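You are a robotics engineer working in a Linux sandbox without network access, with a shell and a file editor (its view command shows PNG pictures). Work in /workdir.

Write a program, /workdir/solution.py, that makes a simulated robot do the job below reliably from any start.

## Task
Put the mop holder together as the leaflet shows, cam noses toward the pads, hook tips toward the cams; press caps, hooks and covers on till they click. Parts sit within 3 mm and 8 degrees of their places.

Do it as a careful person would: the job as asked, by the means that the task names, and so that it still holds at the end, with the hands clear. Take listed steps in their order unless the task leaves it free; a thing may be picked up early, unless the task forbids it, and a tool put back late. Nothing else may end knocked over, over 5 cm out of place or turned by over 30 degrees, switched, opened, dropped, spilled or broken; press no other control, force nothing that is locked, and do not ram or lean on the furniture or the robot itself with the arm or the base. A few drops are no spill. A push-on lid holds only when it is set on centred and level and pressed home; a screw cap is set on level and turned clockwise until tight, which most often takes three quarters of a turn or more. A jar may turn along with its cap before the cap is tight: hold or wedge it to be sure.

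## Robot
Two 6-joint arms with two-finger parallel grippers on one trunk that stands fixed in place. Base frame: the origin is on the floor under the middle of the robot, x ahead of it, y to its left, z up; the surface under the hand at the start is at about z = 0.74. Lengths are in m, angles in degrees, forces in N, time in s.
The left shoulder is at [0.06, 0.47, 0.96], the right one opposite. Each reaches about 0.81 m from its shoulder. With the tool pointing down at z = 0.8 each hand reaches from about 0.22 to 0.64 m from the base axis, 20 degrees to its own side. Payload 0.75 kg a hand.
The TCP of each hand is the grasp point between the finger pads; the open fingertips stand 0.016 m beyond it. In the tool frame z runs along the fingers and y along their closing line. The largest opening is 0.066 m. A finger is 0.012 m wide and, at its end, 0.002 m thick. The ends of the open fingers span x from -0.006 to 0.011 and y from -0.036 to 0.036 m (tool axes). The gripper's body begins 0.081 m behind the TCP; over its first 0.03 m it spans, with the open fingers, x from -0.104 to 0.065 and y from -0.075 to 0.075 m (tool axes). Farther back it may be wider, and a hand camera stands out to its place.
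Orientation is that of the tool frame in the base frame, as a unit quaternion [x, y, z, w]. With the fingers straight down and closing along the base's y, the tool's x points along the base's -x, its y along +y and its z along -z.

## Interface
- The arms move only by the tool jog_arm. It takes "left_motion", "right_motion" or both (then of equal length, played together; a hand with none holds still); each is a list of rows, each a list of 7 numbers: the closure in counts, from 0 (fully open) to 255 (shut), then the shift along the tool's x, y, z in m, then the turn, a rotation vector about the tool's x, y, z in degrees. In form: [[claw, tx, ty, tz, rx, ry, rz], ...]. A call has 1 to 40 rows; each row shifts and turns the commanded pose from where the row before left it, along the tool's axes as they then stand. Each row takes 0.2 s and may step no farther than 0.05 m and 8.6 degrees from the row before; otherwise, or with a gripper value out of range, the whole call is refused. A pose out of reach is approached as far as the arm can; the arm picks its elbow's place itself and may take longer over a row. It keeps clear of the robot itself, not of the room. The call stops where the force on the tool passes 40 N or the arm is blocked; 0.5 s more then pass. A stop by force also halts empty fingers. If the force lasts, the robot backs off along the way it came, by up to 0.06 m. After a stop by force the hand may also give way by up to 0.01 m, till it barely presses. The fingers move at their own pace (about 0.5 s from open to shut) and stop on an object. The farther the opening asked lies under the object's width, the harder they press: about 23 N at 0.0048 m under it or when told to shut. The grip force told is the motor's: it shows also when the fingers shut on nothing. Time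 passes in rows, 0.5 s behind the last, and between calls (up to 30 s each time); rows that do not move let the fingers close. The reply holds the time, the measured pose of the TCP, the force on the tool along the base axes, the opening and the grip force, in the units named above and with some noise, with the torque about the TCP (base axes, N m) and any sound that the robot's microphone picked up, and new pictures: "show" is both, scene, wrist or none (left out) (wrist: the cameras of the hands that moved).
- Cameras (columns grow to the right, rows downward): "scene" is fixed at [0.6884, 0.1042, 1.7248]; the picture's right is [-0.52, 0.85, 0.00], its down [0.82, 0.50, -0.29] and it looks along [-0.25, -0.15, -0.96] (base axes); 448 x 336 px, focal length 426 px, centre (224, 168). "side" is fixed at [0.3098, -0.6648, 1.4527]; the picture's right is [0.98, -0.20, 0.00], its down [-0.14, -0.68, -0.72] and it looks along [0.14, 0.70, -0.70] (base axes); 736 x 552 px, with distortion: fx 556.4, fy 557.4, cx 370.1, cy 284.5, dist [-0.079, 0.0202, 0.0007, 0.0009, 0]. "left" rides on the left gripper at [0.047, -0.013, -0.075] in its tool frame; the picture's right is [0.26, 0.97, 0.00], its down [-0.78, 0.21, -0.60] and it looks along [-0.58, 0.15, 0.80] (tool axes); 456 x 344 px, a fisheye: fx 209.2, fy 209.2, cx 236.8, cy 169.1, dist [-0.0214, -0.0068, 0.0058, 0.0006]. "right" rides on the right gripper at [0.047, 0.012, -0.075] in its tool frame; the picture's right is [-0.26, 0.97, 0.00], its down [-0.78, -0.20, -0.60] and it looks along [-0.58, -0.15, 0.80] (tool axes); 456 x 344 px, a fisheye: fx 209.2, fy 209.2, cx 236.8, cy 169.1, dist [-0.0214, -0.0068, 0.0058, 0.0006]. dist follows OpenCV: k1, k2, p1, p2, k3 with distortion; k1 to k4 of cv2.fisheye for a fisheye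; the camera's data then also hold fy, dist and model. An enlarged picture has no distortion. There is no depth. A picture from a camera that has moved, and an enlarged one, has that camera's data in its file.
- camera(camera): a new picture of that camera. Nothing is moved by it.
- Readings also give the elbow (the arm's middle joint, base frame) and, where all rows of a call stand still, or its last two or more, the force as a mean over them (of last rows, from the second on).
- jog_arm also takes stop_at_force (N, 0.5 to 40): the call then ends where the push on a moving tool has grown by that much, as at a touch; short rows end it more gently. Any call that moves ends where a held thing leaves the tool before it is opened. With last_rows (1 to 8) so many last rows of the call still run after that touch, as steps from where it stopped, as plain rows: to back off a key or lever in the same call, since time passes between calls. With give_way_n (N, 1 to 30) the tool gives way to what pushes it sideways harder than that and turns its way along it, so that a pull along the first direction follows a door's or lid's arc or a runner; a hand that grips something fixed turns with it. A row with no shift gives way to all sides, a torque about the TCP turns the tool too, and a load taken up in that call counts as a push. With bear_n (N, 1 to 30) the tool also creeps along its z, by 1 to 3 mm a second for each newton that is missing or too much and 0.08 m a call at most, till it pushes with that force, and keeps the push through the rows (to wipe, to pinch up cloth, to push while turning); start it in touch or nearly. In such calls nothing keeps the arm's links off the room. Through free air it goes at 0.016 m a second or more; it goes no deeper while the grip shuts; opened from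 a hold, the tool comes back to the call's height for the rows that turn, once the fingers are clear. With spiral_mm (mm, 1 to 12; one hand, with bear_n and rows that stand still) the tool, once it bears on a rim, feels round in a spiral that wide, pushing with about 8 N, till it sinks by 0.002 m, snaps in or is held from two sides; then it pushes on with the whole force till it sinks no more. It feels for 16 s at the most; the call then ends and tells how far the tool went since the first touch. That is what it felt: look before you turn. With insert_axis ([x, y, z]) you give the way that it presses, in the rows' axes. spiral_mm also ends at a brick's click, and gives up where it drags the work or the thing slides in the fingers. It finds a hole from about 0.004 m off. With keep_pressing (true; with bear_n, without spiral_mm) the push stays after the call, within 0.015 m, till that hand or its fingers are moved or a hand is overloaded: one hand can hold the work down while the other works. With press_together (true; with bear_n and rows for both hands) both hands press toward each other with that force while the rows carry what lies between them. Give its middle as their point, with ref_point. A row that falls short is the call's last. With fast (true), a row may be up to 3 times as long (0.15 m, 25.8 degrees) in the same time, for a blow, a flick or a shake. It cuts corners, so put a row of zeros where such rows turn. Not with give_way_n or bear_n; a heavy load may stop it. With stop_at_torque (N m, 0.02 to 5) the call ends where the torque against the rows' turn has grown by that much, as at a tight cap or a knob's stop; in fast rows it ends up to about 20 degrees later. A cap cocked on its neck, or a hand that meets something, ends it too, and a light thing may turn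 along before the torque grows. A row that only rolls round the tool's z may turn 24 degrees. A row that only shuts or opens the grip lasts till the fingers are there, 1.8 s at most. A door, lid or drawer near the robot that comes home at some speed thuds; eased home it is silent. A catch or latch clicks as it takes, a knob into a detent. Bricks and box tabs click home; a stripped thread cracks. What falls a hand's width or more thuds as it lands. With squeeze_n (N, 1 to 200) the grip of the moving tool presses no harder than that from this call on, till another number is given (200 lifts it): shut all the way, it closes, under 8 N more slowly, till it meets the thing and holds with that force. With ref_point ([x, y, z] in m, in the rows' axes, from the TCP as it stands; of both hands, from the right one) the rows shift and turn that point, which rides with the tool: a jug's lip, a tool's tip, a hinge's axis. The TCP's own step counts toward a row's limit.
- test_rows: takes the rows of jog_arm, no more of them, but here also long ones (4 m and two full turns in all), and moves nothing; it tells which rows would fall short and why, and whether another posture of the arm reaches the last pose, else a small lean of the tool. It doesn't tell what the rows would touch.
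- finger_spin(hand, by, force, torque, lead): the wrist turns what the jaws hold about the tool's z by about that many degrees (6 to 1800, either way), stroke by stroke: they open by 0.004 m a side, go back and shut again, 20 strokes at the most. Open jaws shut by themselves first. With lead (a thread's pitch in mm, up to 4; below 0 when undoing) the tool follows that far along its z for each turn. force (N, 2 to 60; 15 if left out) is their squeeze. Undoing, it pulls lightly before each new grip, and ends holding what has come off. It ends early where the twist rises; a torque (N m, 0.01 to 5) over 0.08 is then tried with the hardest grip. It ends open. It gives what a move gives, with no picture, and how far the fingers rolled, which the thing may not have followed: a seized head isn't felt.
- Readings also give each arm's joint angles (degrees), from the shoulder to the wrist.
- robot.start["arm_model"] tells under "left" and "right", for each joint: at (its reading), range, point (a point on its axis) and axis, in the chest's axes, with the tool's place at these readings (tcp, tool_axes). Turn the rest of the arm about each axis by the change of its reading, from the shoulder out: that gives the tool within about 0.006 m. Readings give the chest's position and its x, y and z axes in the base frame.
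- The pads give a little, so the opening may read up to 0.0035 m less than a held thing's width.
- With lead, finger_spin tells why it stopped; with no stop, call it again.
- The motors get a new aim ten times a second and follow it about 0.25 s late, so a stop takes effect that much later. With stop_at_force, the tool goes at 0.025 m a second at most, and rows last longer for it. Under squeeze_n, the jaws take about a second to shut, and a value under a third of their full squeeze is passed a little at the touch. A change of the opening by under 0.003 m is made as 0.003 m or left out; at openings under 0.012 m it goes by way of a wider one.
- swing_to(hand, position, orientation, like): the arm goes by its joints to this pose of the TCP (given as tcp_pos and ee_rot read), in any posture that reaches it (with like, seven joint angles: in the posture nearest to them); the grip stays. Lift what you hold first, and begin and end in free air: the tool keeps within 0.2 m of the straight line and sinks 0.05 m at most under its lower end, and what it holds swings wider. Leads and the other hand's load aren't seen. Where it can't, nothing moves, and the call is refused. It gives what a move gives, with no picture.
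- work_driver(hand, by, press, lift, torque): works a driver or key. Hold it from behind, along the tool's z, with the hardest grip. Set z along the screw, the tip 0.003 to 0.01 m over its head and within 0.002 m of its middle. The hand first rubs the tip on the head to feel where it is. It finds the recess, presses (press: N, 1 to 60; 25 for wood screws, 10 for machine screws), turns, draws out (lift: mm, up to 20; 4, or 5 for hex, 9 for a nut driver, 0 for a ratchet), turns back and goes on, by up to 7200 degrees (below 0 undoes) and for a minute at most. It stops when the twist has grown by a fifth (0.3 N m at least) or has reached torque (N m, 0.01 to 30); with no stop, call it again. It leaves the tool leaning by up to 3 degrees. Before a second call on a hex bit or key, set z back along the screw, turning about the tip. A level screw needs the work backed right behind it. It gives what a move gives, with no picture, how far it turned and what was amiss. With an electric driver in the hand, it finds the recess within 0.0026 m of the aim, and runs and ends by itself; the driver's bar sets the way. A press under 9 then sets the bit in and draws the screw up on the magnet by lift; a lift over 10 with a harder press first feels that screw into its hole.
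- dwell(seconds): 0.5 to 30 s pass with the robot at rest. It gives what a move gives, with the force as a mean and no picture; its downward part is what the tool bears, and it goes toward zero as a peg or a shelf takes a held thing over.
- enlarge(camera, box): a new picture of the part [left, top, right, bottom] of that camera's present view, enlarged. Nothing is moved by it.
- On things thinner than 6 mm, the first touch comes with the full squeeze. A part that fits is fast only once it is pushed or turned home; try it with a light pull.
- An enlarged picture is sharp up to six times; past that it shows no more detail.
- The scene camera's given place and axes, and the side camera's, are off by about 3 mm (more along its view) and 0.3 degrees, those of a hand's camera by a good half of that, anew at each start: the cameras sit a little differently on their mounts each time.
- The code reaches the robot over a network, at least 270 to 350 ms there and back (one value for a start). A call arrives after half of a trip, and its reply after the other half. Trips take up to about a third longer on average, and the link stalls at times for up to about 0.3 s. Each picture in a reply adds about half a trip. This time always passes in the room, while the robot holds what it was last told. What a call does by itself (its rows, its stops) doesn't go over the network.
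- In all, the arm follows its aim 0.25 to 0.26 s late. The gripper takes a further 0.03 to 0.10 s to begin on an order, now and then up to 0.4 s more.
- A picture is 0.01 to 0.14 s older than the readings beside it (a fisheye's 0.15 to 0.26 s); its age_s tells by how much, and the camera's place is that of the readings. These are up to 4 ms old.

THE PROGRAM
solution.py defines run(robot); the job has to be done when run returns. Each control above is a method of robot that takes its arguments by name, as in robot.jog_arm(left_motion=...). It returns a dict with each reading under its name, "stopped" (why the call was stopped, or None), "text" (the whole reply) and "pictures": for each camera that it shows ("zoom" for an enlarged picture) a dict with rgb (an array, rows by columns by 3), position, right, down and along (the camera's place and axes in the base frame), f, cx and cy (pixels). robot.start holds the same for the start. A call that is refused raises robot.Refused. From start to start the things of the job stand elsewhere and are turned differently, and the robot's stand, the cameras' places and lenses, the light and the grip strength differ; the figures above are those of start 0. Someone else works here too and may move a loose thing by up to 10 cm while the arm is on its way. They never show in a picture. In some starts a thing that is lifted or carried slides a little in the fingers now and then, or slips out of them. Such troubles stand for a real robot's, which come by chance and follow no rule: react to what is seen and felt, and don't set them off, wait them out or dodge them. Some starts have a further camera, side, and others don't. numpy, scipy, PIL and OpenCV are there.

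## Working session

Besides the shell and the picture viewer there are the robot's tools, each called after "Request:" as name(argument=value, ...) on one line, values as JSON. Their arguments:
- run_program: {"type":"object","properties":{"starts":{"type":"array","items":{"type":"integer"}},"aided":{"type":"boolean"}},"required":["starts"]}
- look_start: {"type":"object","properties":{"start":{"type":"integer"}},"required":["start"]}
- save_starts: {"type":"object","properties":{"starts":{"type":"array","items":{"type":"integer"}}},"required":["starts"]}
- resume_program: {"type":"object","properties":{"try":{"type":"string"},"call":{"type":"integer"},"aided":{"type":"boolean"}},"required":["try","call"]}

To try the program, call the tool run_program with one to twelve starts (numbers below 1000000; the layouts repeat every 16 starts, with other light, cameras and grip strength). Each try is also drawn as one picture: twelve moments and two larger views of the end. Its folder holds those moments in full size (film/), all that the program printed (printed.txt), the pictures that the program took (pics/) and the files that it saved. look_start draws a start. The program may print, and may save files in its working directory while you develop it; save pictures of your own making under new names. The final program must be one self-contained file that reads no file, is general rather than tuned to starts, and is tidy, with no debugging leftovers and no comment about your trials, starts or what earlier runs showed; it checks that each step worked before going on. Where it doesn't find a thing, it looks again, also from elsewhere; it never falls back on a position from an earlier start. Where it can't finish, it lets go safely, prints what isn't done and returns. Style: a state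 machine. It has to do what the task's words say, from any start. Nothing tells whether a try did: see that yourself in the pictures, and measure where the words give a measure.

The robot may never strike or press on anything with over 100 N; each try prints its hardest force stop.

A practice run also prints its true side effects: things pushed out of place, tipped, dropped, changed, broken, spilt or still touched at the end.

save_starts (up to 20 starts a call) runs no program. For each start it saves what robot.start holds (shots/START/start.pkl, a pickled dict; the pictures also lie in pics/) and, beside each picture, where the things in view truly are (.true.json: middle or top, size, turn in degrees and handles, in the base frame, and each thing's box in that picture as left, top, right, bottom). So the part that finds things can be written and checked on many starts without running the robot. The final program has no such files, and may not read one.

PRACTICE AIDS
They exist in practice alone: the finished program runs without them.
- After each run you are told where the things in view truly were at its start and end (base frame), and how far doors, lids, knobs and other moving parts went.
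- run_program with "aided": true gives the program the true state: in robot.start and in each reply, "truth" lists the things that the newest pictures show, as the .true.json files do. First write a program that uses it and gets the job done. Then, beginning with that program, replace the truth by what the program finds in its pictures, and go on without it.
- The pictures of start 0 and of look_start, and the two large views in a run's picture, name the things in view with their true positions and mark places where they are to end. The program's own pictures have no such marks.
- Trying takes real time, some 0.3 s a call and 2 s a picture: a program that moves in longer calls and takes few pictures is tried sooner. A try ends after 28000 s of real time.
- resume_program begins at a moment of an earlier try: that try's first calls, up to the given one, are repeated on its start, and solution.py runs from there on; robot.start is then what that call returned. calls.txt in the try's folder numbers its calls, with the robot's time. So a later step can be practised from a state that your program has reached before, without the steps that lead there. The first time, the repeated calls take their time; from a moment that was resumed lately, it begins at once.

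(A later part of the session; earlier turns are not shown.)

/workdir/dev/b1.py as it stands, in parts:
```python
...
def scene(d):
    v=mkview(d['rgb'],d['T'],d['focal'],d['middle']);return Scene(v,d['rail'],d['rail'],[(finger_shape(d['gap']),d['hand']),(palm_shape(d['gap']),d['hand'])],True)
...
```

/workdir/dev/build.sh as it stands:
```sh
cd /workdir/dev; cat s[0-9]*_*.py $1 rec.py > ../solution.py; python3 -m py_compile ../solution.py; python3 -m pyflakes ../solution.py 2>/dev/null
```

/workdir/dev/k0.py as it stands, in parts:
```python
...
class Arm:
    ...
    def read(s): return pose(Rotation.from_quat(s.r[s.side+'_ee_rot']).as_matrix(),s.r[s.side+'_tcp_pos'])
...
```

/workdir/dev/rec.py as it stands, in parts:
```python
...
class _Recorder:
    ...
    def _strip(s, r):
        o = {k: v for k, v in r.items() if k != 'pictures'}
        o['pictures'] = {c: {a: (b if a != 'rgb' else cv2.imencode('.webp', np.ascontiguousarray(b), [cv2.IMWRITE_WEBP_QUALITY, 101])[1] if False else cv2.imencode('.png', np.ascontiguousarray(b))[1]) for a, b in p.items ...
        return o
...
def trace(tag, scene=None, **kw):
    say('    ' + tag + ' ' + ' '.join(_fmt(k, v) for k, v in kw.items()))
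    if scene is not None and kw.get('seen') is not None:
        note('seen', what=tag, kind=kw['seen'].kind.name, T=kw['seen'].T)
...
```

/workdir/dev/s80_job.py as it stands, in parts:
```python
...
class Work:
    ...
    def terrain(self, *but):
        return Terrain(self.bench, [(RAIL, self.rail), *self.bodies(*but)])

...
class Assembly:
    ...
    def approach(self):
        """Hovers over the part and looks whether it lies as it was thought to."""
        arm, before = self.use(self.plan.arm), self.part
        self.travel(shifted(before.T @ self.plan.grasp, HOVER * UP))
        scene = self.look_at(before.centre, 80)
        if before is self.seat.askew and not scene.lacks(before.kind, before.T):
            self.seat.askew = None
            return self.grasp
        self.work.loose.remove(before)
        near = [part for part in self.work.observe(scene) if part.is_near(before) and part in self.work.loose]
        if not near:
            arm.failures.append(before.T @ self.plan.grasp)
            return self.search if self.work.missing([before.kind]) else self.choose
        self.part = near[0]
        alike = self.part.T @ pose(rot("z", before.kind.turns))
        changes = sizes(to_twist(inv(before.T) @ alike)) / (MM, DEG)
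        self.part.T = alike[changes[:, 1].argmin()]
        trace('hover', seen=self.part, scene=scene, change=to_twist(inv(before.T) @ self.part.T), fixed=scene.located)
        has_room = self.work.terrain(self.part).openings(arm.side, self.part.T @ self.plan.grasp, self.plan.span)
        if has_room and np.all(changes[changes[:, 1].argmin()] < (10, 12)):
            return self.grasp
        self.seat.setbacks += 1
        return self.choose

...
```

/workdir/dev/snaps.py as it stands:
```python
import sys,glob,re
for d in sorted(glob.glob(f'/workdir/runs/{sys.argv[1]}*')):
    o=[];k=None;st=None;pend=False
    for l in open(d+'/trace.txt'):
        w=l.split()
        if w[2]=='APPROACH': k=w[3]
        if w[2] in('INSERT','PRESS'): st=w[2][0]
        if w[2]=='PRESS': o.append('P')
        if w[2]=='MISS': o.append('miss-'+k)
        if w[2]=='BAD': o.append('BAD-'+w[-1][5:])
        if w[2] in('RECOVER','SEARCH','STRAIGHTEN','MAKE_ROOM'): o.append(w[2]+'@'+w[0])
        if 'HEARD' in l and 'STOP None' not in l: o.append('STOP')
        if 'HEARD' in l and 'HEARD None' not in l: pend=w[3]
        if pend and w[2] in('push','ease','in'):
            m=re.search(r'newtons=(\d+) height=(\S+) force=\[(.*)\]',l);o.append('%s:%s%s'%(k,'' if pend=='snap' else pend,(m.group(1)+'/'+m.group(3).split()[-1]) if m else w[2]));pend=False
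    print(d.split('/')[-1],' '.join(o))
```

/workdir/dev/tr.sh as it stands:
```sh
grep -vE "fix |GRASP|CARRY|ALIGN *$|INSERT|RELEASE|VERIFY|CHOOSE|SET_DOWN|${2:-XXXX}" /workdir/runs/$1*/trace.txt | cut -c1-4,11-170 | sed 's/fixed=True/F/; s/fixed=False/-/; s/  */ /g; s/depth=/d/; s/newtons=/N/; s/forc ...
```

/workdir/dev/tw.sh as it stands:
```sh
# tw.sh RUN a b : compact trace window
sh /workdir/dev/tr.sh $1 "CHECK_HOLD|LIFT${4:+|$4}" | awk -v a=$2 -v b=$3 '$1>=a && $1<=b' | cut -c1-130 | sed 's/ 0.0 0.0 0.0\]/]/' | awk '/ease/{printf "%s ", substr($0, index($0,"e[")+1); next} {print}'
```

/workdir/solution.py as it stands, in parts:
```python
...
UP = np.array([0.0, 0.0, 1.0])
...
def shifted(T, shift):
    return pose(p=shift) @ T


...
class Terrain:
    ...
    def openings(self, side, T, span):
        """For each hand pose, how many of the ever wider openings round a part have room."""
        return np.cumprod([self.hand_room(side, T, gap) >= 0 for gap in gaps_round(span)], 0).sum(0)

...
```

```bash
cd /workdir/dev; python3 - <<'EOF'
s=open('s80_job.py').read()
old='''        has_room = self.work.terrain(self.part).openings(arm.side, self.part.T @ self.plan.grasp, self.plan.span)
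'''
new='''        hand = self.part.T @ self.plan.grasp
        if not scene.located:   # then a seeming change of the part's level is an error of the hand's
            hand = shifted(hand, (before.centre - self.part.centre) * UP)
        has_room = self.work.terrain(self.part).openings(arm.side, hand, self.plan.span)
'''
assert old in s
s=s.replace(old,new)
open('s80_job.py','w').write(s)
s=open('rec.py').read()
s=s.replace("cv2.imencode('.webp', np.ascontiguousarray(b), [cv2.IMWRITE_WEBP_QUALITY, 101])[1] if False else cv2.imencode('.png', np.ascontiguousarray(b))[1]","cv2.imencode('.png', np.ascontiguousarray(b))[1]")
open('rec.py','w').write(s)
EOF
cat > final.sh <<'EOF'
cd /workdir/dev; cat s[0-9]*_*.py | grep -v '^ *trace(' > ../solution.py; python3 -m py_compile ../solution.py; awk 'length>120' ../solution.py; grep -n "trace" ../solution.py
EOF
sh final.sh; sh build.sh; mkdir -p bak33; cp s[0-9]*_*.py bak33/; du -sh ../runs; df -h /workdir | tail -1
```

```text
1213:    trials = 5000 if np.trace(doubt[3:, 3:]) > DEG ** 2 else 900
1396:            turned_round = [guess for guess in found if np.trace(guess[3][:3, :3].T @ found[0][3][:3, :3]) < 0]
3.0G	../runs
/dev/vda        252G  4.5G   77G   6% /
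```

Request:
run_program(starts=[274,290,300,301,302,303,304,305,307,308,309,314])

```text
start 274: the program ran to its end; ended at 1653 s after 1074 calls; force stops 0; side effects: none; picture: runs/033_start274/film.png
truly, at the start (base frame, m): grip cam middle [0.494, 0.343, 0.761], turned 153.0 degrees; grip pad middle [0.64, -0.01, 0.763], turned 28.0 degrees; grip cam middle [0.506, 0.184, 0.761], turned -55.0 degrees; grip pad middle [0.381, -0.259, 0.763], turned 55.0 degrees; grip cam middle [0.669, 0.243, 0.761], turned 121.0 degrees; grip pad middle [0.551, -0.29, 0.763], turned 95.0 degrees; cam cap middle [0.592, 0.21, 0.756], turned -29.0 degrees; cam cap middle [0.608, 0.357, 0.756], turned 41.0 degrees; cam cap middle [0.441, 0.305, 0.756], turned -122.0 degrees; tool hook middle [0.47, -0.235, 0.782], turned -90.0 degrees; tool hook middle [0.47, -0.295, 0.782], turned -90.0 degrees; tool hook middle [0.47, -0.355, 0.782], turned -90.0 degrees; screw cover middle [0.689, 0.18, 0.756], turned 78.0 degrees; screw cover middle [0.439, -0.126, 0.756], turned 119.0 degrees; mop holder work board middle [0.535, -0.055, 0.751], turned -90.0 degrees; holder rail middle [0.565, -0.055, 0.769], turned -90.0 degrees
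truly, at the end (base frame, m): grip cam middle [0.581, -0.141, 0.769], turned -88.0 degrees; grip pad middle [0.579, 0.011, 0.771], turned 90.0 degrees; grip cam middle [0.581, -0.04, 0.769], turned -88.0 degrees; grip pad middle [0.579, -0.088, 0.771], turned 89.0 degrees; grip cam middle [0.58, 0.059, 0.769], turned -92.0 degrees; grip pad middle [0.579, -0.188, 0.771], turned 90.0 degrees; cam cap middle [0.581, -0.135, 0.789], turned -78.0 degrees; cam cap middle [0.58, 0.065, 0.789], turned -95.0 degrees; cam cap middle [0.581, -0.035, 0.789], turned 150.0 degrees; tool hook middle [0.539, 0.065, 0.785], turned -89.0 degrees; tool hook middle [0.54, -0.035, 0.785], turned -91.0 degrees; tool hook middle [0.54, -0.135, 0.785], turned -90.0 degrees; screw cover middle [0.565, -0.222, 0.765], turned 90.0 degrees; screw cover middle [0.564, 0.112, 0.765], turned 89.0 degrees; glass spray bottle middle [0.386, 0.655, 0.816], turned -78.0 degrees; folded blue t-shirt middle [0.48, -0.61, 0.771], turned -89.0 degrees

start 290: the program ran to its end; ended at 1531 s after 999 calls; force stops 0; side effects: none; picture: runs/033_start290/film.png
truly, at the start (base frame, m): grip cam middle [0.494, 0.343, 0.761], turned 153.0 degrees; grip pad middle [0.64, -0.01, 0.763], turned 28.0 degrees; grip cam middle [0.506, 0.184, 0.761], turned -55.0 degrees; grip pad middle [0.381, -0.259, 0.763], turned 55.0 degrees; grip cam middle [0.669, 0.243, 0.761], turned 121.0 degrees; grip pad middle [0.551, -0.29, 0.763], turned 95.0 degrees; cam cap middle [0.592, 0.21, 0.756], turned -29.0 degrees; cam cap middle [0.608, 0.357, 0.756], turned 41.0 degrees; cam cap middle [0.441, 0.305, 0.756], turned -122.0 degrees; tool hook middle [0.47, -0.235, 0.782], turned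 -90.0 degrees; tool hook middle [0.47, -0.295, 0.782], turned -90.0 degrees; tool hook middle [0.47, -0.355, 0.782], turned -90.0 degrees; screw cover middle [0.689, 0.18, 0.756], turned 78.0 degrees; screw cover middle [0.439, -0.126, 0.756], turned 119.0 degrees; mop holder work board middle [0.535, -0.055, 0.751], turned -90.0 degrees; holder rail middle [0.565, -0.055, 0.769], turned -90.0 degrees
truly, at the end (base frame, m): grip cam middle [0.582, -0.14, 0.769], turned -89.0 degrees; grip pad middle [0.58, -0.187, 0.771], turned 90.0 degrees; grip cam middle [0.582, -0.039, 0.769], turned -89.0 degrees; grip pad middle [0.58, 0.013, 0.771], turned 90.0 degrees; grip cam middle [0.582, 0.06, 0.769], turned -91.0 degrees; grip pad middle [0.58, -0.087, 0.771], turned 89.0 degrees; cam cap middle [0.582, 0.066, 0.789], turned -25.0 degrees; cam cap middle [0.582, -0.134, 0.789], turned -69.0 degrees; cam cap middle [0.582, -0.034, 0.789], turned 172.0 degrees; tool hook middle [0.541, 0.066, 0.785], turned -89.0 degrees; tool hook middle [0.541, -0.034, 0.785], turned -89.0 degrees; tool hook middle [0.541, -0.134, 0.785], turned -90.0 degrees; screw cover middle [0.566, -0.221, 0.765], turned 90.0 degrees; screw cover middle [0.566, 0.113, 0.765], turned 91.0 degrees; glass spray bottle middle [0.386, 0.655, 0.816], turned -78.0 degrees; folded blue t-shirt middle [0.48, -0.61, 0.771], turned -89.0 degrees

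start 300: the program ran to its end; ended at 1064 s after 703 calls; force stops 0; side effects: none; picture: runs/033_start300/film.png
truly, at the start (base frame, m): grip cam middle [0.563, 0.237, 0.761], turned 75.0 degrees; grip pad middle [0.408, -0.518, 0.763], turned -110.0 degrees; grip cam middle [0.44, 0.22, 0.761], turned 152.0 degrees; grip pad middle [0.546, -0.265, 0.763], turned -23.0 degrees; grip cam middle [0.541, 0.151, 0.761], turned -21.0 degrees; grip pad middle [0.421, -0.394, 0.763], turned 68.0 degrees; cam cap middle [0.35, 0.287, 0.756], turned 144.0 degrees; cam cap middle [0.417, 0.16, 0.756], turned -45.0 degrees; cam cap middle [0.27, 0.092, 0.756], turned 129.0 degrees; tool hook middle [0.37, -0.285, 0.782], turned -90.0 degrees; tool hook middle [0.37, -0.345, 0.782], turned -90.0 degrees; tool hook middle [0.37, -0.405, 0.782], turned -90.0 degrees; screw cover middle [0.314, 0.214, 0.756], turned 58.0 degrees; screw cover middle [0.578, -0.052, 0.756], turned -15.0 degrees; mop holder work board middle [0.435, -0.105, 0.751], turned -90.0 degrees; holder rail middle [0.465, -0.105, 0.769], turned -90.0 degrees
truly, at the end (base frame, m): grip cam middle [0.48, 0.009, 0.769], turned -89.0 degrees; grip pad middle [0.478, -0.239, 0.771], turned -90.0 degrees; grip cam middle [0.48, -0.092, 0.769], turned -89.0 degrees; grip pad middle [0.478, -0.039, 0.771], turned 89.0 degrees; grip cam middle [0.48, -0.192, 0.769], turned -89.0 degrees; grip pad middle [0.478, -0.139, 0.771], turned 90.0 degrees; cam cap middle [0.48, -0.086, 0.789], turned 28.0 degrees; cam cap middle [0.48, -0.186, 0.789], turned -91.0 degrees; cam cap middle [0.48, 0.014, 0.789], turned -172.0 degrees; tool hook middle [0.439, 0.014, 0.785], turned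 -90.0 degrees; tool hook middle [0.439, -0.186, 0.785], turned -90.0 degrees; tool hook middle [0.439, -0.086, 0.785], turned -90.0 degrees; screw cover middle [0.464, 0.061, 0.765], turned 90.0 degrees; screw cover middle [0.464, -0.273, 0.765], turned -89.0 degrees; glass spray bottle middle [0.286, 0.605, 0.816], turned -78.0 degrees; short divider middle [0.379, 0.644, 0.765], turned -90.0 degrees

start 301: the program ran to its end; ended at 1112 s after 695 calls; force stops 0; side effects: none; picture: runs/033_start301/film.png
truly, at the start (base frame, m): grip cam middle [0.411, 0.315, 0.761], turned -159.0 degrees; grip pad middle [0.403, -0.098, 0.763], turned -74.0 degrees; grip cam middle [0.603, 0.42, 0.761], turned -68.0 degrees; grip pad middle [0.399, -0.333, 0.763], turned 103.0 degrees; grip cam middle [0.486, 0.417, 0.761], turned 60.0 degrees; grip pad middle [0.606, -0.181, 0.763], turned -7.0 degrees; cam cap middle [0.52, 0.33, 0.756], turned -10.0 degrees; cam cap middle [0.625, 0.369, 0.756], turned 28.0 degrees; cam cap middle [0.367, 0.368, 0.756], turned 176.0 degrees; tool hook middle [0.42, -0.135, 0.782], turned -90.0 degrees; tool hook middle [0.42, -0.195, 0.782], turned -90.0 degrees; tool hook middle [0.42, -0.255, 0.782], turned -90.0 degrees; screw cover middle [0.377, 0.202, 0.756], turned 49.0 degrees; screw cover middle [0.419, 0.018, 0.756], turned -161.0 degrees; mop holder work board middle [0.485, 0.045, 0.751], turned -90.0 degrees; holder rail middle [0.515, 0.045, 0.769], turned -90.0 degrees
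truly, at the end (base frame, m): grip cam middle [0.531, 0.06, 0.769], turned -90.0 degrees; grip pad middle [0.529, -0.087, 0.771], turned 90.0 degrees; grip cam middle [0.53, 0.16, 0.769], turned -91.0 degrees; grip pad middle [0.528, 0.113, 0.771], turned 90.0 degrees; grip cam middle [0.53, -0.04, 0.769], turned -87.0 degrees; grip pad middle [0.528, 0.013, 0.771], turned 90.0 degrees; cam cap middle [0.53, 0.165, 0.789], turned -27.0 degrees; cam cap middle [0.531, -0.035, 0.789], turned 32.0 degrees; cam cap middle [0.53, 0.065, 0.789], turned -137.0 degrees; tool hook middle [0.489, 0.165, 0.785], turned -90.0 degrees; tool hook middle [0.49, -0.035, 0.785], turned -90.0 degrees; tool hook middle [0.489, 0.065, 0.785], turned -89.0 degrees; screw cover middle [0.514, 0.212, 0.765], turned 90.0 degrees; screw cover middle [0.515, -0.122, 0.765], turned -90.0 degrees; folded blue t-shirt middle [0.43, -0.51, 0.771], turned -89.0 degrees; glass spray bottle middle [0.336, 0.755, 0.816], turned -78.0 degrees

start 302: the program ran to its end; ended at 1136 s after 738 calls; force stops 0; side effects: none; picture: runs/033_start302/film.png
truly, at the start (base frame, m): grip cam middle [0.554, 0.232, 0.761], turned 177.0 degrees; grip pad middle [0.526, -0.421, 0.763], turned -8.0 degrees; grip cam middle [0.545, 0.176, 0.761], turned 132.0 degrees; grip pad middle [0.325, -0.293, 0.763], turned 90.0 degrees; grip cam middle [0.408, 0.243, 0.761], turned -163.0 degrees; grip pad middle [0.324, -0.365, 0.763], turned -41.0 degrees; cam cap middle [0.414, 0.161, 0.756], turned 107.0 degrees; cam cap middle [0.441, 0.301, 0.756], turned 96.0 degrees; cam cap middle [0.304, 0.248, 0.756], turned -169.0 degrees; tool hook middle [0.37, -0.285, 0.782], turned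 -90.0 degrees; tool hook middle [0.37, -0.345, 0.782], turned -90.0 degrees; tool hook middle [0.37, -0.405, 0.782], turned -90.0 degrees; screw cover middle [0.35, 0.113, 0.756], turned 14.0 degrees; screw cover middle [0.374, -0.202, 0.756], turned -85.0 degrees; mop holder work board middle [0.435, -0.105, 0.751], turned -90.0 degrees; holder rail middle [0.465, -0.105, 0.769], turned -90.0 degrees
truly, at the end (base frame, m): grip cam middle [0.48, -0.192, 0.769], turned -90.0 degrees; grip pad middle [0.478, -0.039, 0.771], turned 90.0 degrees; grip cam middle [0.48, -0.092, 0.769], turned -90.0 degrees; grip pad middle [0.478, -0.139, 0.771], turned -90.0 degrees; grip cam middle [0.481, 0.008, 0.769], turned -90.0 degrees; grip pad middle [0.478, -0.239, 0.771], turned -91.0 degrees; cam cap middle [0.48, -0.086, 0.789], turned 139.0 degrees; cam cap middle [0.48, 0.014, 0.789], turned -99.0 degrees; cam cap middle [0.48, -0.186, 0.789], turned 149.0 degrees; tool hook middle [0.439, 0.014, 0.785], turned -91.0 degrees; tool hook middle [0.439, -0.186, 0.785], turned -91.0 degrees; tool hook middle [0.439, -0.086, 0.785], turned -91.0 degrees; screw cover middle [0.464, 0.061, 0.765], turned -90.0 degrees; screw cover middle [0.464, -0.273, 0.765], turned -89.0 degrees; glass spray bottle middle [0.286, 0.605, 0.816], turned -78.0 degrees; folded blue t-shirt middle [0.38, -0.66, 0.771], turned -89.0 degrees

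start 303: the program ran to its end; ended at 1198 s after 790 calls; force stops 0; side effects: none; picture: runs/033_start303/film.png
truly, at the start (base frame, m): grip cam middle [0.474, 0.361, 0.761], turned -9.0 degrees; grip pad middle [0.396, -0.056, 0.763], turned -12.0 degrees; grip cam middle [0.415, 0.361, 0.761], turned 149.0 degrees; grip pad middle [0.609, -0.373, 0.763], turned -19.0 degrees; grip cam middle [0.601, 0.337, 0.761], turned -176.0 degrees; grip pad middle [0.462, -0.346, 0.763], turned -122.0 degrees; cam cap middle [0.489, 0.255, 0.756], turned 162.0 degrees; cam cap middle [0.403, 0.237, 0.756], turned -157.0 degrees; cam cap middle [0.354, 0.176, 0.756], turned -70.0 degrees; tool hook middle [0.42, -0.185, 0.782], turned -90.0 degrees; tool hook middle [0.42, -0.245, 0.782], turned -90.0 degrees; tool hook middle [0.42, -0.305, 0.782], turned -90.0 degrees; screw cover middle [0.333, 0.129, 0.756], turned -74.0 degrees; screw cover middle [0.634, 0.065, 0.756], turned 161.0 degrees; mop holder work board middle [0.485, -0.005, 0.751], turned -90.0 degrees; holder rail middle [0.515, -0.005, 0.769], turned -90.0 degrees
truly, at the end (base frame, m): grip cam middle [0.531, 0.11, 0.769], turned -90.0 degrees; grip pad middle [0.529, 0.062, 0.771], turned -90.0 degrees; grip cam middle [0.531, 0.01, 0.769], turned -91.0 degrees; grip pad middle [0.53, -0.038, 0.771], turned 90.0 degrees; grip cam middle [0.531, -0.091, 0.769], turned -89.0 degrees; grip pad middle [0.529, -0.139, 0.771], turned -90.0 degrees; cam cap middle [0.532, -0.085, 0.789], turned 122.0 degrees; cam cap middle [0.531, 0.015, 0.789], turned 146.0 degrees; cam cap middle [0.531, 0.115, 0.789], turned -57.0 degrees; tool hook middle [0.49, 0.015, 0.785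], turned -90.0 degrees; tool hook middle [0.49, 0.115, 0.785], turned -89.0 degrees; tool hook middle [0.491, -0.085, 0.785], turned -90.0 degrees; screw cover middle [0.516, -0.172, 0.765], turned -90.0 degrees; screw cover middle [0.515, 0.162, 0.765], turned 91.0 degrees; glass spray bottle middle [0.336, 0.705, 0.816], turned -78.0 degrees; folded blue t-shirt middle [0.43, -0.56, 0.771], turned -89.0 degrees

start 304: the program ran to its end; ended at 1129 s after 738 calls; force stops 0; side effects: none; picture: runs/033_start304/film.png
truly, at the start (base frame, m): grip cam middle [0.485, 0.183, 0.761], turned -45.0 degrees; grip pad middle [0.59, -0.184, 0.763], turned -173.0 degrees; grip cam middle [0.401, 0.224, 0.761], turned -130.0 degrees; grip pad middle [0.596, -0.283, 0.763], turned 92.0 degrees; grip cam middle [0.467, 0.245, 0.761], turned 149.0 degrees; grip pad middle [0.407, -0.172, 0.763], turned 36.0 degrees; cam cap middle [0.557, 0.243, 0.756], turned -50.0 degrees; cam cap middle [0.62, 0.232, 0.756], turned -45.0 degrees; cam cap middle [0.587, 0.059, 0.756], turned -146.0 degrees; tool hook middle [0.42, -0.235, 0.782], turned -90.0 degrees; tool hook middle [0.42, -0.295, 0.782], turned -90.0 degrees; tool hook middle [0.42, -0.355, 0.782], turned -90.0 degrees; screw cover middle [0.379, 0.32, 0.756], turned 97.0 degrees; screw cover middle [0.369, -0.245, 0.756], turned 12.0 degrees; mop holder work board middle [0.485, -0.055, 0.751], turned -90.0 degrees; holder rail middle [0.515, -0.055, 0.769], turned -90.0 degrees
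truly, at the end (base frame, m): grip cam middle [0.53, -0.14, 0.769], turned -89.0 degrees; grip pad middle [0.528, -0.088, 0.771], turned -90.0 degrees; grip cam middle [0.53, -0.04, 0.769], turned -87.0 degrees; grip pad middle [0.528, -0.188, 0.771], turned 90.0 degrees; grip cam middle [0.53, 0.06, 0.769], turned -92.0 degrees; grip pad middle [0.528, 0.012, 0.771], turned 90.0 degrees; cam cap middle [0.53, -0.135, 0.789], turned -108.0 degrees; cam cap middle [0.53, -0.035, 0.789], turned -104.0 degrees; cam cap middle [0.53, 0.065, 0.789], turned -159.0 degrees; tool hook middle [0.489, -0.135, 0.785], turned -91.0 degrees; tool hook middle [0.489, -0.035, 0.785], turned -90.0 degrees; tool hook middle [0.489, 0.065, 0.785], turned -90.0 degrees; screw cover middle [0.514, 0.112, 0.765], turned 89.0 degrees; screw cover middle [0.514, -0.222, 0.765], turned 90.0 degrees; glass spray bottle middle [0.336, 0.655, 0.816], turned -78.0 degrees; folded blue t-shirt middle [0.43, -0.61, 0.771], turned -89.0 degrees

start 305: the program ran to its end; ended at 1134 s after 720 calls; force stops 0; side effects: none; picture: runs/033_start305/film.png
truly, at the start (base frame, m): grip cam middle [0.529, 0.347, 0.761], turned -100.0 degrees; grip pad middle [0.574, -0.393, 0.763], turned -84.0 degrees; grip cam middle [0.423, 0.291, 0.761], turned -90.0 degrees; grip pad middle [0.565, -0.302, 0.763], turned 143.0 degrees; grip cam middle [0.635, 0.295, 0.761], turned 94.0 degrees; grip pad middle [0.639, -0.276, 0.763], turned 179.0 degrees; cam cap middle [0.401, 0.19, 0.756], turned 46.0 degrees; cam cap middle [0.585, 0.276, 0.756], turned 12.0 degrees; cam cap middle [0.326, 0.076, 0.756], turned 40.0 degrees; tool hook middle [0.42, -0.235, 0.782],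 turned -90.0 degrees; tool hook middle [0.42, -0.295, 0.782], turned -90.0 degrees; tool hook middle [0.42, -0.355, 0.782], turned -90.0 degrees; screw cover middle [0.327, 0.181, 0.756], turned 7.0 degrees; screw cover middle [0.303, -0.194, 0.754], turned -23.0 degrees; mop holder work board middle [0.485, -0.055, 0.751], turned -90.0 degrees; holder rail middle [0.515, -0.055, 0.769], turned -90.0 degrees
truly, at the end (base frame, m): grip cam middle [0.53, 0.06, 0.769], turned -90.0 degrees; grip pad middle [0.529, -0.188, 0.771], turned -90.0 degrees; grip cam middle [0.531, -0.041, 0.769], turned -89.0 degrees; grip pad middle [0.528, 0.012, 0.771], turned -90.0 degrees; grip cam middle [0.53, -0.141, 0.769], turned -90.0 degrees; grip pad middle [0.528, -0.088, 0.771], turned -90.0 degrees; cam cap middle [0.53, -0.135, 0.789], turned -6.0 degrees; cam cap middle [0.53, 0.065, 0.789], turned -16.0 degrees; cam cap middle [0.53, -0.035, 0.789], turned 24.0 degrees; tool hook middle [0.489, -0.035, 0.785], turned -90.0 degrees; tool hook middle [0.489, -0.135, 0.785], turned -91.0 degrees; tool hook middle [0.489, 0.065, 0.785], turned -90.0 degrees; screw cover middle [0.514, 0.112, 0.765], turned -90.0 degrees; screw cover middle [0.514, -0.222, 0.765], turned 90.0 degrees; glass spray bottle middle [0.336, 0.655, 0.816], turned -78.0 degrees; folded blue t-shirt middle [0.43, -0.61, 0.771], turned -89.0 degrees

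start 307: the program ran to its end; ended at 1124 s after 734 calls; force stops 0; side effects: none; picture: runs/033_start307/film.png
truly, at the start (base frame, m): grip cam middle [0.543, 0.337, 0.761], turned 152.0 degrees; grip pad middle [0.595, -0.009, 0.763], turned 72.0 degrees; grip cam middle [0.621, 0.419, 0.761], turned -23.0 degrees; grip pad middle [0.374, -0.041, 0.763], turned -161.0 degrees; grip cam middle [0.629, 0.354, 0.761], turned -140.0 degrees; grip pad middle [0.617, -0.214, 0.763], turned 21.0 degrees; cam cap middle [0.485, 0.432, 0.756], turned 77.0 degrees; cam cap middle [0.48, 0.336, 0.756], turned -85.0 degrees; cam cap middle [0.375, 0.472, 0.756], turned -89.0 degrees; tool hook middle [0.42, -0.085, 0.782], turned -90.0 degrees; tool hook middle [0.42, -0.145, 0.782], turned -90.0 degrees; tool hook middle [0.42, -0.205, 0.782], turned -90.0 degrees; screw cover middle [0.329, 0.185, 0.756], turned 46.0 degrees; screw cover middle [0.319, -0.003, 0.756], turned 15.0 degrees; mop holder work board middle [0.485, 0.095, 0.751], turned -90.0 degrees; holder rail middle [0.515, 0.095, 0.769], turned -90.0 degrees
truly, at the end (base frame, m): grip cam middle [0.53, 0.111, 0.769], turned -89.0 degrees; grip pad middle [0.527, -0.036, 0.771], turned 90.0 degrees; grip cam middle [0.53, 0.011, 0.769], turned -92.0 degrees; grip pad middle [0.528, 0.164, 0.771], turned -90.0 degrees; grip cam middle [0.53, 0.211, 0.769], turned -88.0 degrees; grip pad middle [0.528, 0.063, 0.771], turned 90.0 degrees; cam cap middle [0.53, 0.116, 0.789], turned 62.0 degrees; cam cap middle [0.53, 0.016, 0.789], turned -73.0 degrees; cam cap middle [0.53, 0.216, 0.789], turned -44.0 degrees; tool hook middle [0.489, 0.116, 0.785], turned -90.0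 degrees; tool hook middle [0.489, 0.216, 0.785], turned -90.0 degrees; tool hook middle [0.489, 0.016, 0.785], turned -90.0 degrees; screw cover middle [0.514, 0.263, 0.765], turned 89.0 degrees; screw cover middle [0.513, -0.071, 0.765], turned 90.0 degrees; folded blue t-shirt middle [0.43, -0.46, 0.771], turned -89.0 degrees; security tag middle [0.345, -0.608, 0.751], turned -65.0 degrees

start 308: the program ran to its end; ended at 1341 s after 857 calls; force stops 0; side effects: none; picture: runs/033_start308/film.png
truly, at the start (base frame, m): grip cam middle [0.599, 0.213, 0.761], turned -171.0 degrees; grip pad middle [0.534, -0.356, 0.763], turned -126.0 degrees; grip cam middle [0.519, 0.333, 0.761], turned -101.0 degrees; grip pad middle [0.421, -0.372, 0.763], turned 167.0 degrees; grip cam middle [0.451, 0.289, 0.761], turned 34.0 degrees; grip pad middle [0.462, -0.16, 0.763], turned -173.0 degrees; cam cap middle [0.675, 0.272, 0.756], turned -2.0 degrees; cam cap middle [0.658, 0.32, 0.756], turned -176.0 degrees; cam cap middle [0.643, 0.171, 0.756], turned -101.0 degrees; tool hook middle [0.47, -0.235, 0.782], turned -90.0 degrees; tool hook middle [0.47, -0.295, 0.782], turned -90.0 degrees; tool hook middle [0.47, -0.355, 0.782], turned -90.0 degrees; screw cover middle [0.358, 0.043, 0.756], turned 126.0 degrees; screw cover middle [0.455, -0.111, 0.756], turned 95.0 degrees; glass spray bottle middle [0.386, 0.655, 0.816], turned -78.0 degrees; pink sponge middle [0.382, 0.76, 0.77], turned -94.0 degrees
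truly, at the end (base frame, m): grip cam middle [0.582, 0.059, 0.769], turned -88.0 degrees; grip pad middle [0.579, -0.088, 0.771], turned 89.0 degrees; grip cam middle [0.581, -0.14, 0.769], turned -89.0 degrees; grip pad middle [0.578, -0.189, 0.771], turned -90.0 degrees; grip cam middle [0.581, -0.041, 0.769], turned -88.0 degrees; grip pad middle [0.579, 0.012, 0.771], turned -90.0 degrees; cam cap middle [0.581, -0.135, 0.789], turned -53.0 degrees; cam cap middle [0.581, 0.065, 0.789], turned 127.0 degrees; cam cap middle [0.581, -0.035, 0.789], turned -83.0 degrees; tool hook middle [0.54, 0.065, 0.785], turned -89.0 degrees; tool hook middle [0.54, -0.035, 0.785], turned -91.0 degrees; tool hook middle [0.54, -0.135, 0.785], turned -90.0 degrees; screw cover middle [0.565, 0.112, 0.765], turned -90.0 degrees; screw cover middle [0.564, -0.222, 0.765], turned 89.0 degrees; glass spray bottle middle [0.386, 0.655, 0.816], turned -78.0 degrees; folded blue t-shirt middle [0.48, -0.609, 0.771], turned -89.0 degrees

start 309: the program ran to its end; ended at 1293 s after 843 calls; force stops 0; side effects: none; picture: runs/033_start309/film.png
truly, at the start (base frame, m): grip cam middle [0.423, 0.29, 0.761], turned -158.0 degrees; grip pad middle [0.594, -0.012, 0.763], turned -169.0 degrees; grip cam middle [0.501, 0.25, 0.761], turned 134.0 degrees; grip pad middle [0.379, -0.33, 0.763], turned 159.0 degrees; grip cam middle [0.426, 0.341, 0.761], turned -172.0 degrees; grip pad middle [0.354, -0.255, 0.763], turned -11.0 degrees; cam cap middle [0.569, 0.211, 0.756], turned 15.0 degrees; cam cap middle [0.626, 0.351, 0.756], turned 86.0 degrees; cam cap middle [0.618, 0.051, 0.756], turned 125.0 degrees; tool hook middle [0.42, -0.235, 0.782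], turned -90.0 degrees; tool hook middle [0.42, -0.295, 0.782], turned -90.0 degrees; tool hook middle [0.42, -0.355, 0.782], turned -90.0 degrees; screw cover middle [0.348, 0.082, 0.756], turned 69.0 degrees; screw cover middle [0.619, -0.193, 0.756], turned -61.0 degrees; mop holder work board middle [0.485, -0.055, 0.751], turned -90.0 degrees; holder rail middle [0.515, -0.055, 0.769], turned -90.0 degrees
truly, at the end (base frame, m): grip cam middle [0.532, -0.141, 0.769], turned -90.0 degrees; grip pad middle [0.53, 0.012, 0.771], turned -90.0 degrees; grip cam middle [0.532, -0.041, 0.769], turned -89.0 degrees; grip pad middle [0.53, -0.188, 0.771], turned 90.0 degrees; grip cam middle [0.532, 0.059, 0.769], turned -92.0 degrees; grip pad middle [0.53, -0.089, 0.771], turned 90.0 degrees; cam cap middle [0.532, -0.135, 0.789], turned -34.0 degrees; cam cap middle [0.532, -0.035, 0.789], turned -16.0 degrees; cam cap middle [0.532, 0.065, 0.789], turned 155.0 degrees; tool hook middle [0.491, -0.035, 0.785], turned -90.0 degrees; tool hook middle [0.491, -0.135, 0.785], turned -91.0 degrees; tool hook middle [0.491, 0.065, 0.785], turned -90.0 degrees; screw cover middle [0.516, -0.222, 0.765], turned 90.0 degrees; screw cover middle [0.516, 0.112, 0.765], turned -90.0 degrees; glass spray bottle middle [0.336, 0.655, 0.816], turned -78.0 degrees; folded blue t-shirt middle [0.43, -0.61, 0.771], turned -89.0 degrees

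start 314: the program ran to its end; ended at 1191 s after 767 calls; force stops 0; side effects: none; picture: runs/033_start314/film.png
truly, at the start (base frame, m): grip cam middle [0.654, 0.288, 0.761], turned 150.0 degrees; grip pad middle [0.373, -0.165, 0.763], turned -144.0 degrees; grip cam middle [0.493, 0.347, 0.761], turned 135.0 degrees; grip pad middle [0.392, -0.334, 0.763], turned -108.0 degrees; grip cam middle [0.534, 0.181, 0.761], turned -52.0 degrees; grip pad middle [0.43, -0.17, 0.763], turned -17.0 degrees; cam cap middle [0.599, 0.26, 0.756], turned 23.0 degrees; cam cap middle [0.639, 0.337, 0.756], turned 14.0 degrees; cam cap middle [0.352, 0.073, 0.752], turned 44.0 degrees; tool hook middle [0.47, -0.235, 0.782], turned -90.0 degrees; tool hook middle [0.47, -0.295, 0.782], turned -90.0 degrees; tool hook middle [0.47, -0.355, 0.782], turned -90.0 degrees; screw cover middle [0.416, 0.124, 0.756], turned -30.0 degrees; screw cover middle [0.4, 0.017, 0.756], turned -163.0 degrees; mop holder work board middle [0.535, -0.055, 0.751], turned -90.0 degrees; holder rail middle [0.565, -0.055, 0.769], turned -90.0 degrees
truly, at the end (base frame, m): grip cam middle [0.581, -0.141, 0.769], turned -89.0 degrees; grip pad middle [0.58, 0.012, 0.771], turned -90.0 degrees; grip cam middle [0.581, 0.06, 0.769], turned -91.0 degrees; grip pad middle [0.579, -0.188, 0.771], turned -90.0 degrees; grip cam middle [0.581, -0.041, 0.769], turned -91.0 degrees; grip pad middle [0.579, -0.088, 0.771], turned 90.0 degrees; cam cap middle [0.581, -0.135, 0.789], turned -24.0 degrees; cam cap middle [0.582, 0.065, 0.789], turned -73.0 degrees; cam cap middle [0.581, -0.035, 0.789], turned -88.0 degrees; tool hook middle [0.541, 0.065, 0.785],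 turned -88.0 degrees; tool hook middle [0.54, -0.035, 0.785], turned -90.0 degrees; tool hook middle [0.54, -0.135, 0.785], turned -90.0 degrees; screw cover middle [0.565, -0.222, 0.765], turned -90.0 degrees; screw cover middle [0.566, 0.112, 0.765], turned 89.0 degrees; glass spray bottle middle [0.386, 0.655, 0.816], turned -78.0 degrees; folded blue t-shirt middle [0.48, -0.609, 0.771], turned -89.0 degrees
```

```bash
cd /workdir/dev; python3 snaps.py 033 | sed 's/\(cap\|hook\|cover\):[0-9]*\/[0-9.]*/\1/g'; grep -h "HEARD" ../runs/033*/trace.txt | sed 's/.*HEARD //' | sort | uniq -c; grep -c "REFIND\|SEEK" ../runs/033*/trace.txt | grep -v ":0"
```

```text
033_start274 miss-cam miss-cam miss-cam miss-cam miss-pad miss-pad miss-pad miss-pad miss-pad miss-pad miss-cap miss-cap miss-cap miss-cap miss-cap cap cap MAKE_ROOM@748 SEARCH@748 cap hook hook hook cover cover
033_start290 miss-cam miss-pad miss-pad miss-pad miss-pad cap cap MAKE_ROOM@655 SEARCH@655 cap hook hook hook P cover cover
033_start300 cap cap cap hook hook hook P cover cover
033_start301 MAKE_ROOM@258 SEARCH@258 miss-cap cap cap cap SEARCH@462 hook hook hook cover P cover
033_start302 RECOVER@152 SEARCH@156 cap miss-cap cap cap hook hook hook P cover cover
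033_start303 miss-cam cap miss-cap cap cap hook miss-hook miss-hook hook hook P cover P cover
033_start304 cap miss-cap cap cap BAD-cam STRAIGHTEN@498 hook miss-hook hook hook cover cover
033_start305 cap cap cap hook hook hook cover cover
033_start307 BAD-cam STRAIGHTEN@352 cap cap cap BAD-cam STRAIGHTEN@507 hook hook hook cover cover
033_start308 miss-cam miss-cap miss-cap miss-cap cap cap cap hook hook hook P cover P cover
033_start309 miss-cam miss-pad cap cap cap hook hook hook P cover P cover BAD-cam STRAIGHTEN@821
033_start314 miss-cam cap cap cap hook hook hook cover P cover
     96 snap STOP None
../runs/033_start290/trace.txt:1
```

```bash
cd /workdir/dev; for r in 274 290; do sh tw.sh 033_start$r 40 760 | grep "APPROACH\|MISS\| in \|REFIND\|ROOM\|rail \|held" | sed 's/^\[.*\]  *\([0-9]* in\)/ \1/' | awk '/APPROACH/{a=$0;n=0;next} /held/{h=$0;next} / in /{i=$0;next} /MISS/{if(!n++)print a; print "   " i " |" substr(h,10)} /REFIND|ROOM|rail /{print}' | cut -c1-150; done
```

```text
 98 APPROACH cam at [-100 -150 12.] -> -20 right c10.7 w28 tilt -40>-40 q[ 31 61 52 43 43 118.]
    131 in e[0 0.7 2.6 -0.3 0.2 0.1] | o0.93 s0.91 v0.97 c[0.2 0 -1.5 0.4 -0.1 -0.5] F chi=1.63
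 186 APPROACH cam at [-150 -140 12.] -> -120 left c8.4 w28 tilt 30>30 q[ 31 60 48 29 49 -56.]
    214 in e[0.2 1.4 4.9 0.3 -0.7 -0.1] | o0.98 s0.89 v0.90 c[0.8 0.2 -0.9 -0.5 0.6 0.6] F chi=1.81
    228 in e[0.6 1.4 5.3 0.3 -0.7 -0.5] | o0.98 s0.91 v0.90 c[0.7 0.2 -0.9 -0.8 1.0 0.4] F chi=2.20
    242 in e[0.5 0.4 0.5 0 0.0 -0.3] | o0.98 s0.88 v0.88 c[0.6 0.1 -0.8 -0.7 1.4 0.2] F chi=2.33
 335 APPROACH pad at [ -40 -100 14.] -> -67 left c13.2 w12 tilt 40>40 q[ 51 64 44 -38 49 72.]
    366 in e[-1.2 0.2 4.6 0 0 0.0] | o0.88 s0.87 v0.62 c[-0.4 -1.1 0.2 -0.3 0.8 0.3] F chi=2.05
    380 in e[-1.2 -0.3 3.9 -1.2 -0.6 0] | o0.88 s0.91 v0.64 c[-0.2 -1.2 0.2 -0.4 0.3 0.4] F chi=1.60
    394 in e[-1.3 -0.1 5.7 -1.0 0 0.2] | o0.88 s0.94 v0.65 c[-0.2 -1.4 0.2 -0.5 0.2 0.4] F chi=1.77
    408 in e[-1.4 -0.9 5.4 -0.4 0.5 0.5] | o0.89 s0.90 v0.65 c[-0.2 -1.3 0.2 -0.5 0.4 0.4] F chi=1.75
    422 in e[-1.0 -0.5 4.4 -0.6 -0.7 -0.1] | o0.90 s0.92 v0.65 c[-0.2 -1.7 0.2 -0.9 0.5 0.5] F chi=2.64
    436 in e[-0.7 -1.6 5.5 -0.7 0 -0.2] | o0.88 s0.94 v0.66 c[-0.2 -1.9 0.3 -1.2 0.5 0.7] F chi=3.39
 574 APPROACH cap at [-360 -124 7.] -> -20 left c11.8 w21 tilt 40>40 q[43 64 43 4 31 -2.]
    602 in e[1.7 1.8 5.9 0.6 -1.2 0.1] | o0.89 s0.76 v0.91 c[-0.4 -0.5 0.8 0.9 -0.7 0.0] F chi=2.54
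    616 in e[0.6 1.1 4.5 0.2 -0.3 0.4] | o0.87 s0.78 v0.93 c[0.1 0.0 0.2 -0.2 0.1 0.0] F chi=0.18
    630 in e[0.1 0.9 3.6 0.1 -0.6 0.2] | o0.89 s0.73 v0.93 c[-0.2 -0.4 0.7 -0.3 0.2 0.0] F chi=0.84
    644 in e[1.6 1.0 5.2 0.6 -1.2 -0.2] | o0.89 s0.76 v0.94 c[-0.2 -0.3 0.6 -0.5 0.5 0.0] F chi=0.93
    658 in e[0.8 1.0 5.1 0.3 -1.3 -0.1] | o0.88 s0.77 v0.91 c[-0.1 -0.2 0.5 -0.5 0.4 0] F chi=0.67
 748 MAKE_ROOM 
 172 APPROACH cam at [-110 -150 12.] -> -120 left c8.4 w28 tilt 30>30 q[ 31 60 49 29 48 -56.]
    201 in e[0.9 1.2 4.9 0.2 -0.4 -0.2] | o0.98 s0.87 v0.89 c[1.8 0.4 0.2 -0.6 -0.1 0.7] F chi=2.65
 326 APPROACH pad at [ 0 -150 14.] -> -67 left c14.6 w12 tilt 45>45 q[ 51 65 45 -45 48 78.]
    358 in e[-0.4 0.3 3.1 -0.2 -0.8 0.3] | o0.83 s0.74 v0.58 c[-0.1 0.0 -0.1 0.1 0.1 0.2] F chi=0.29
    374 in e[-0.6 -0.4 3.8 -0.5 0.5 0.7] | o0.80 s0.79 v0.57 c[-0.1 0.1 -0.1 0.2 0.2 0.2] F chi=0.44
    388 in e[-0.7 -0.5 4.7 -0.2 0.5 -0.2] | o0.81 s0.78 v0.57 c[-0.1 0.1 -0.1 0.2 0.2 0.3] F chi=0.44
    402 in e[-1.1 -0.4 4.2 -0.1 0.1 0.3] | o0.83 s0.72 v0.57 c[-0.2 0.3 0 0.3 0.4 0.4] F chi=0.86
 405 REFIND_RAIL 
 655 MAKE_ROOM 
```

```bash
cd /workdir/runs; grep "HEARD None\|thud" */trace.txt | sed 's/trace.txt://' | cut -c1-170; ls -d *_start* | wc -l
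```

```text
014_start33/ 561  886s     HEARD None STOP stopped in row 1 (right hand): the force on the tool passed its limit at 40 N (the readings are from after the stop); the comma
014_start40/ 515  842s     HEARD None STOP stopped in row 1 (right hand): the force on the tool passed its limit at 40 N (the readings are from after the stop); the comma
015_start41/ 658  930s     HEARD thud, thud STOP None
015_start42/ 418  644s     HEARD None STOP stopped in row 3 (right hand): the force on the tool passed its limit at 46 N (the readings are from after the stop); the comma
015_start42/ 438  670s     HEARD None STOP stopped in row 3 (right hand): the force on the tool passed its limit at 42 N (the readings are from after the stop); the comma
015_start42/ 459  697s     HEARD None STOP stopped in row 3 (right hand): the force on the tool passed its limit at 48 N (the readings are from after the stop); the comma
015_start42/ 480  724s     HEARD None STOP stopped in row 3 (right hand): the force on the tool passed its limit at 47 N (the readings are from after the stop); the comma
015_start42/ 500  750s     HEARD None STOP stopped in row 3 (right hand): the force on the tool passed its limit at 50 N (the readings are from after the stop); the comma
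015_start42/ 520  776s     HEARD None STOP stopped in row 3 (right hand): the force on the tool passed its limit at 46 N (the readings are from after the stop); the comma
015_start42/ 665  996s     HEARD None STOP stopped in row 3 (left hand): the force on the tool passed its limit at 40 N (the readings are from after the stop); the comman
015_start42/ 686 1023s     HEARD None STOP stopped in row 2 (left hand): the force on the tool passed its limit at 44 N (the readings are from after the stop); the comman
015_start42/ 706 1048s     HEARD None STOP stopped in row 3 (left hand): the force on the tool passed its limit at 41 N (the readings are from after the stop); the comman
015_start42/ 727 1075s     HEARD None STOP stopped in row 2 (left hand): the force on the tool passed its limit at 43 N (the readings are from after the stop); the comman
015_start42/ 748 1102s     HEARD None STOP stopped in row 3 (left hand): the force on the tool passed its limit at 43 N (the readings are from after the stop); the comman
015_start42/ 768 1132s     HEARD None STOP stopped in row 3 (left hand): the force on the tool passed its limit at 40 N (the readings are from after the stop); the comman
015_start42/ 788 1161s     HEARD None STOP stopped in row 3 (left hand): the force on the tool passed its limit at 40 N (the readings are from after the stop); the comman
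015_start42/ 810 1190s     HEARD None STOP stopped in row 3 (left hand): the force on the tool passed its limit at 60 N (the readings are from after the stop); the comman
015_start42/ 862 1281s     HEARD None STOP stopped in row 1 (right hand): the held thing left the tool; the commanded pose is now the measured one
015_start42/ 881 1305s     HEARD None STOP stopped in row 1 (right hand): the held thing left the tool; the commanded pose is now the measured one
015_start42/ 899 1328s     HEARD None STOP stopped in row 1 (right hand): the held thing left the tool; the commanded pose is now the measured one
017_start42/ 425  650s     HEARD None STOP stopped in row 3 (right hand): the force on the tool passed its limit at 44 N (the readings are from after the stop); the comma
023_start82/ 325  503s     HEARD None STOP stopped in row 3 (left hand): the force on the tool passed its limit at 40 N (the readings are from after the stop); the comman
023_start82/ 430  636s     HEARD None STOP stopped in row 2 (left hand): the force on the tool passed its limit at 40 N (the readings are from after the stop); the comman
025_start152/ 275  431s     HEARD None STOP stopped in row 2 (left hand): the force on the tool passed its limit at 40 N (the readings are from after the stop); the comma
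025_start152/ 277  435s     HEARD None STOP stopped in row 3 (left hand): the force on the tool passed its limit at 40 N (the readings are from after the stop); the comma
027_start178/ 584  871s     HEARD None STOP stopped in row 2 (right hand): the held thing left the tool; the commanded pose is now the measured one
028_start215/ 327  521s     HEARD None STOP stopped in row 1 (right hand): the held thing left the tool; the commanded pose is now the measured one
029_start224/ 166  269s     HEARD None STOP stopped in row 7 (left hand): the held thing left the tool; the commanded pose is now the measured one
144
```

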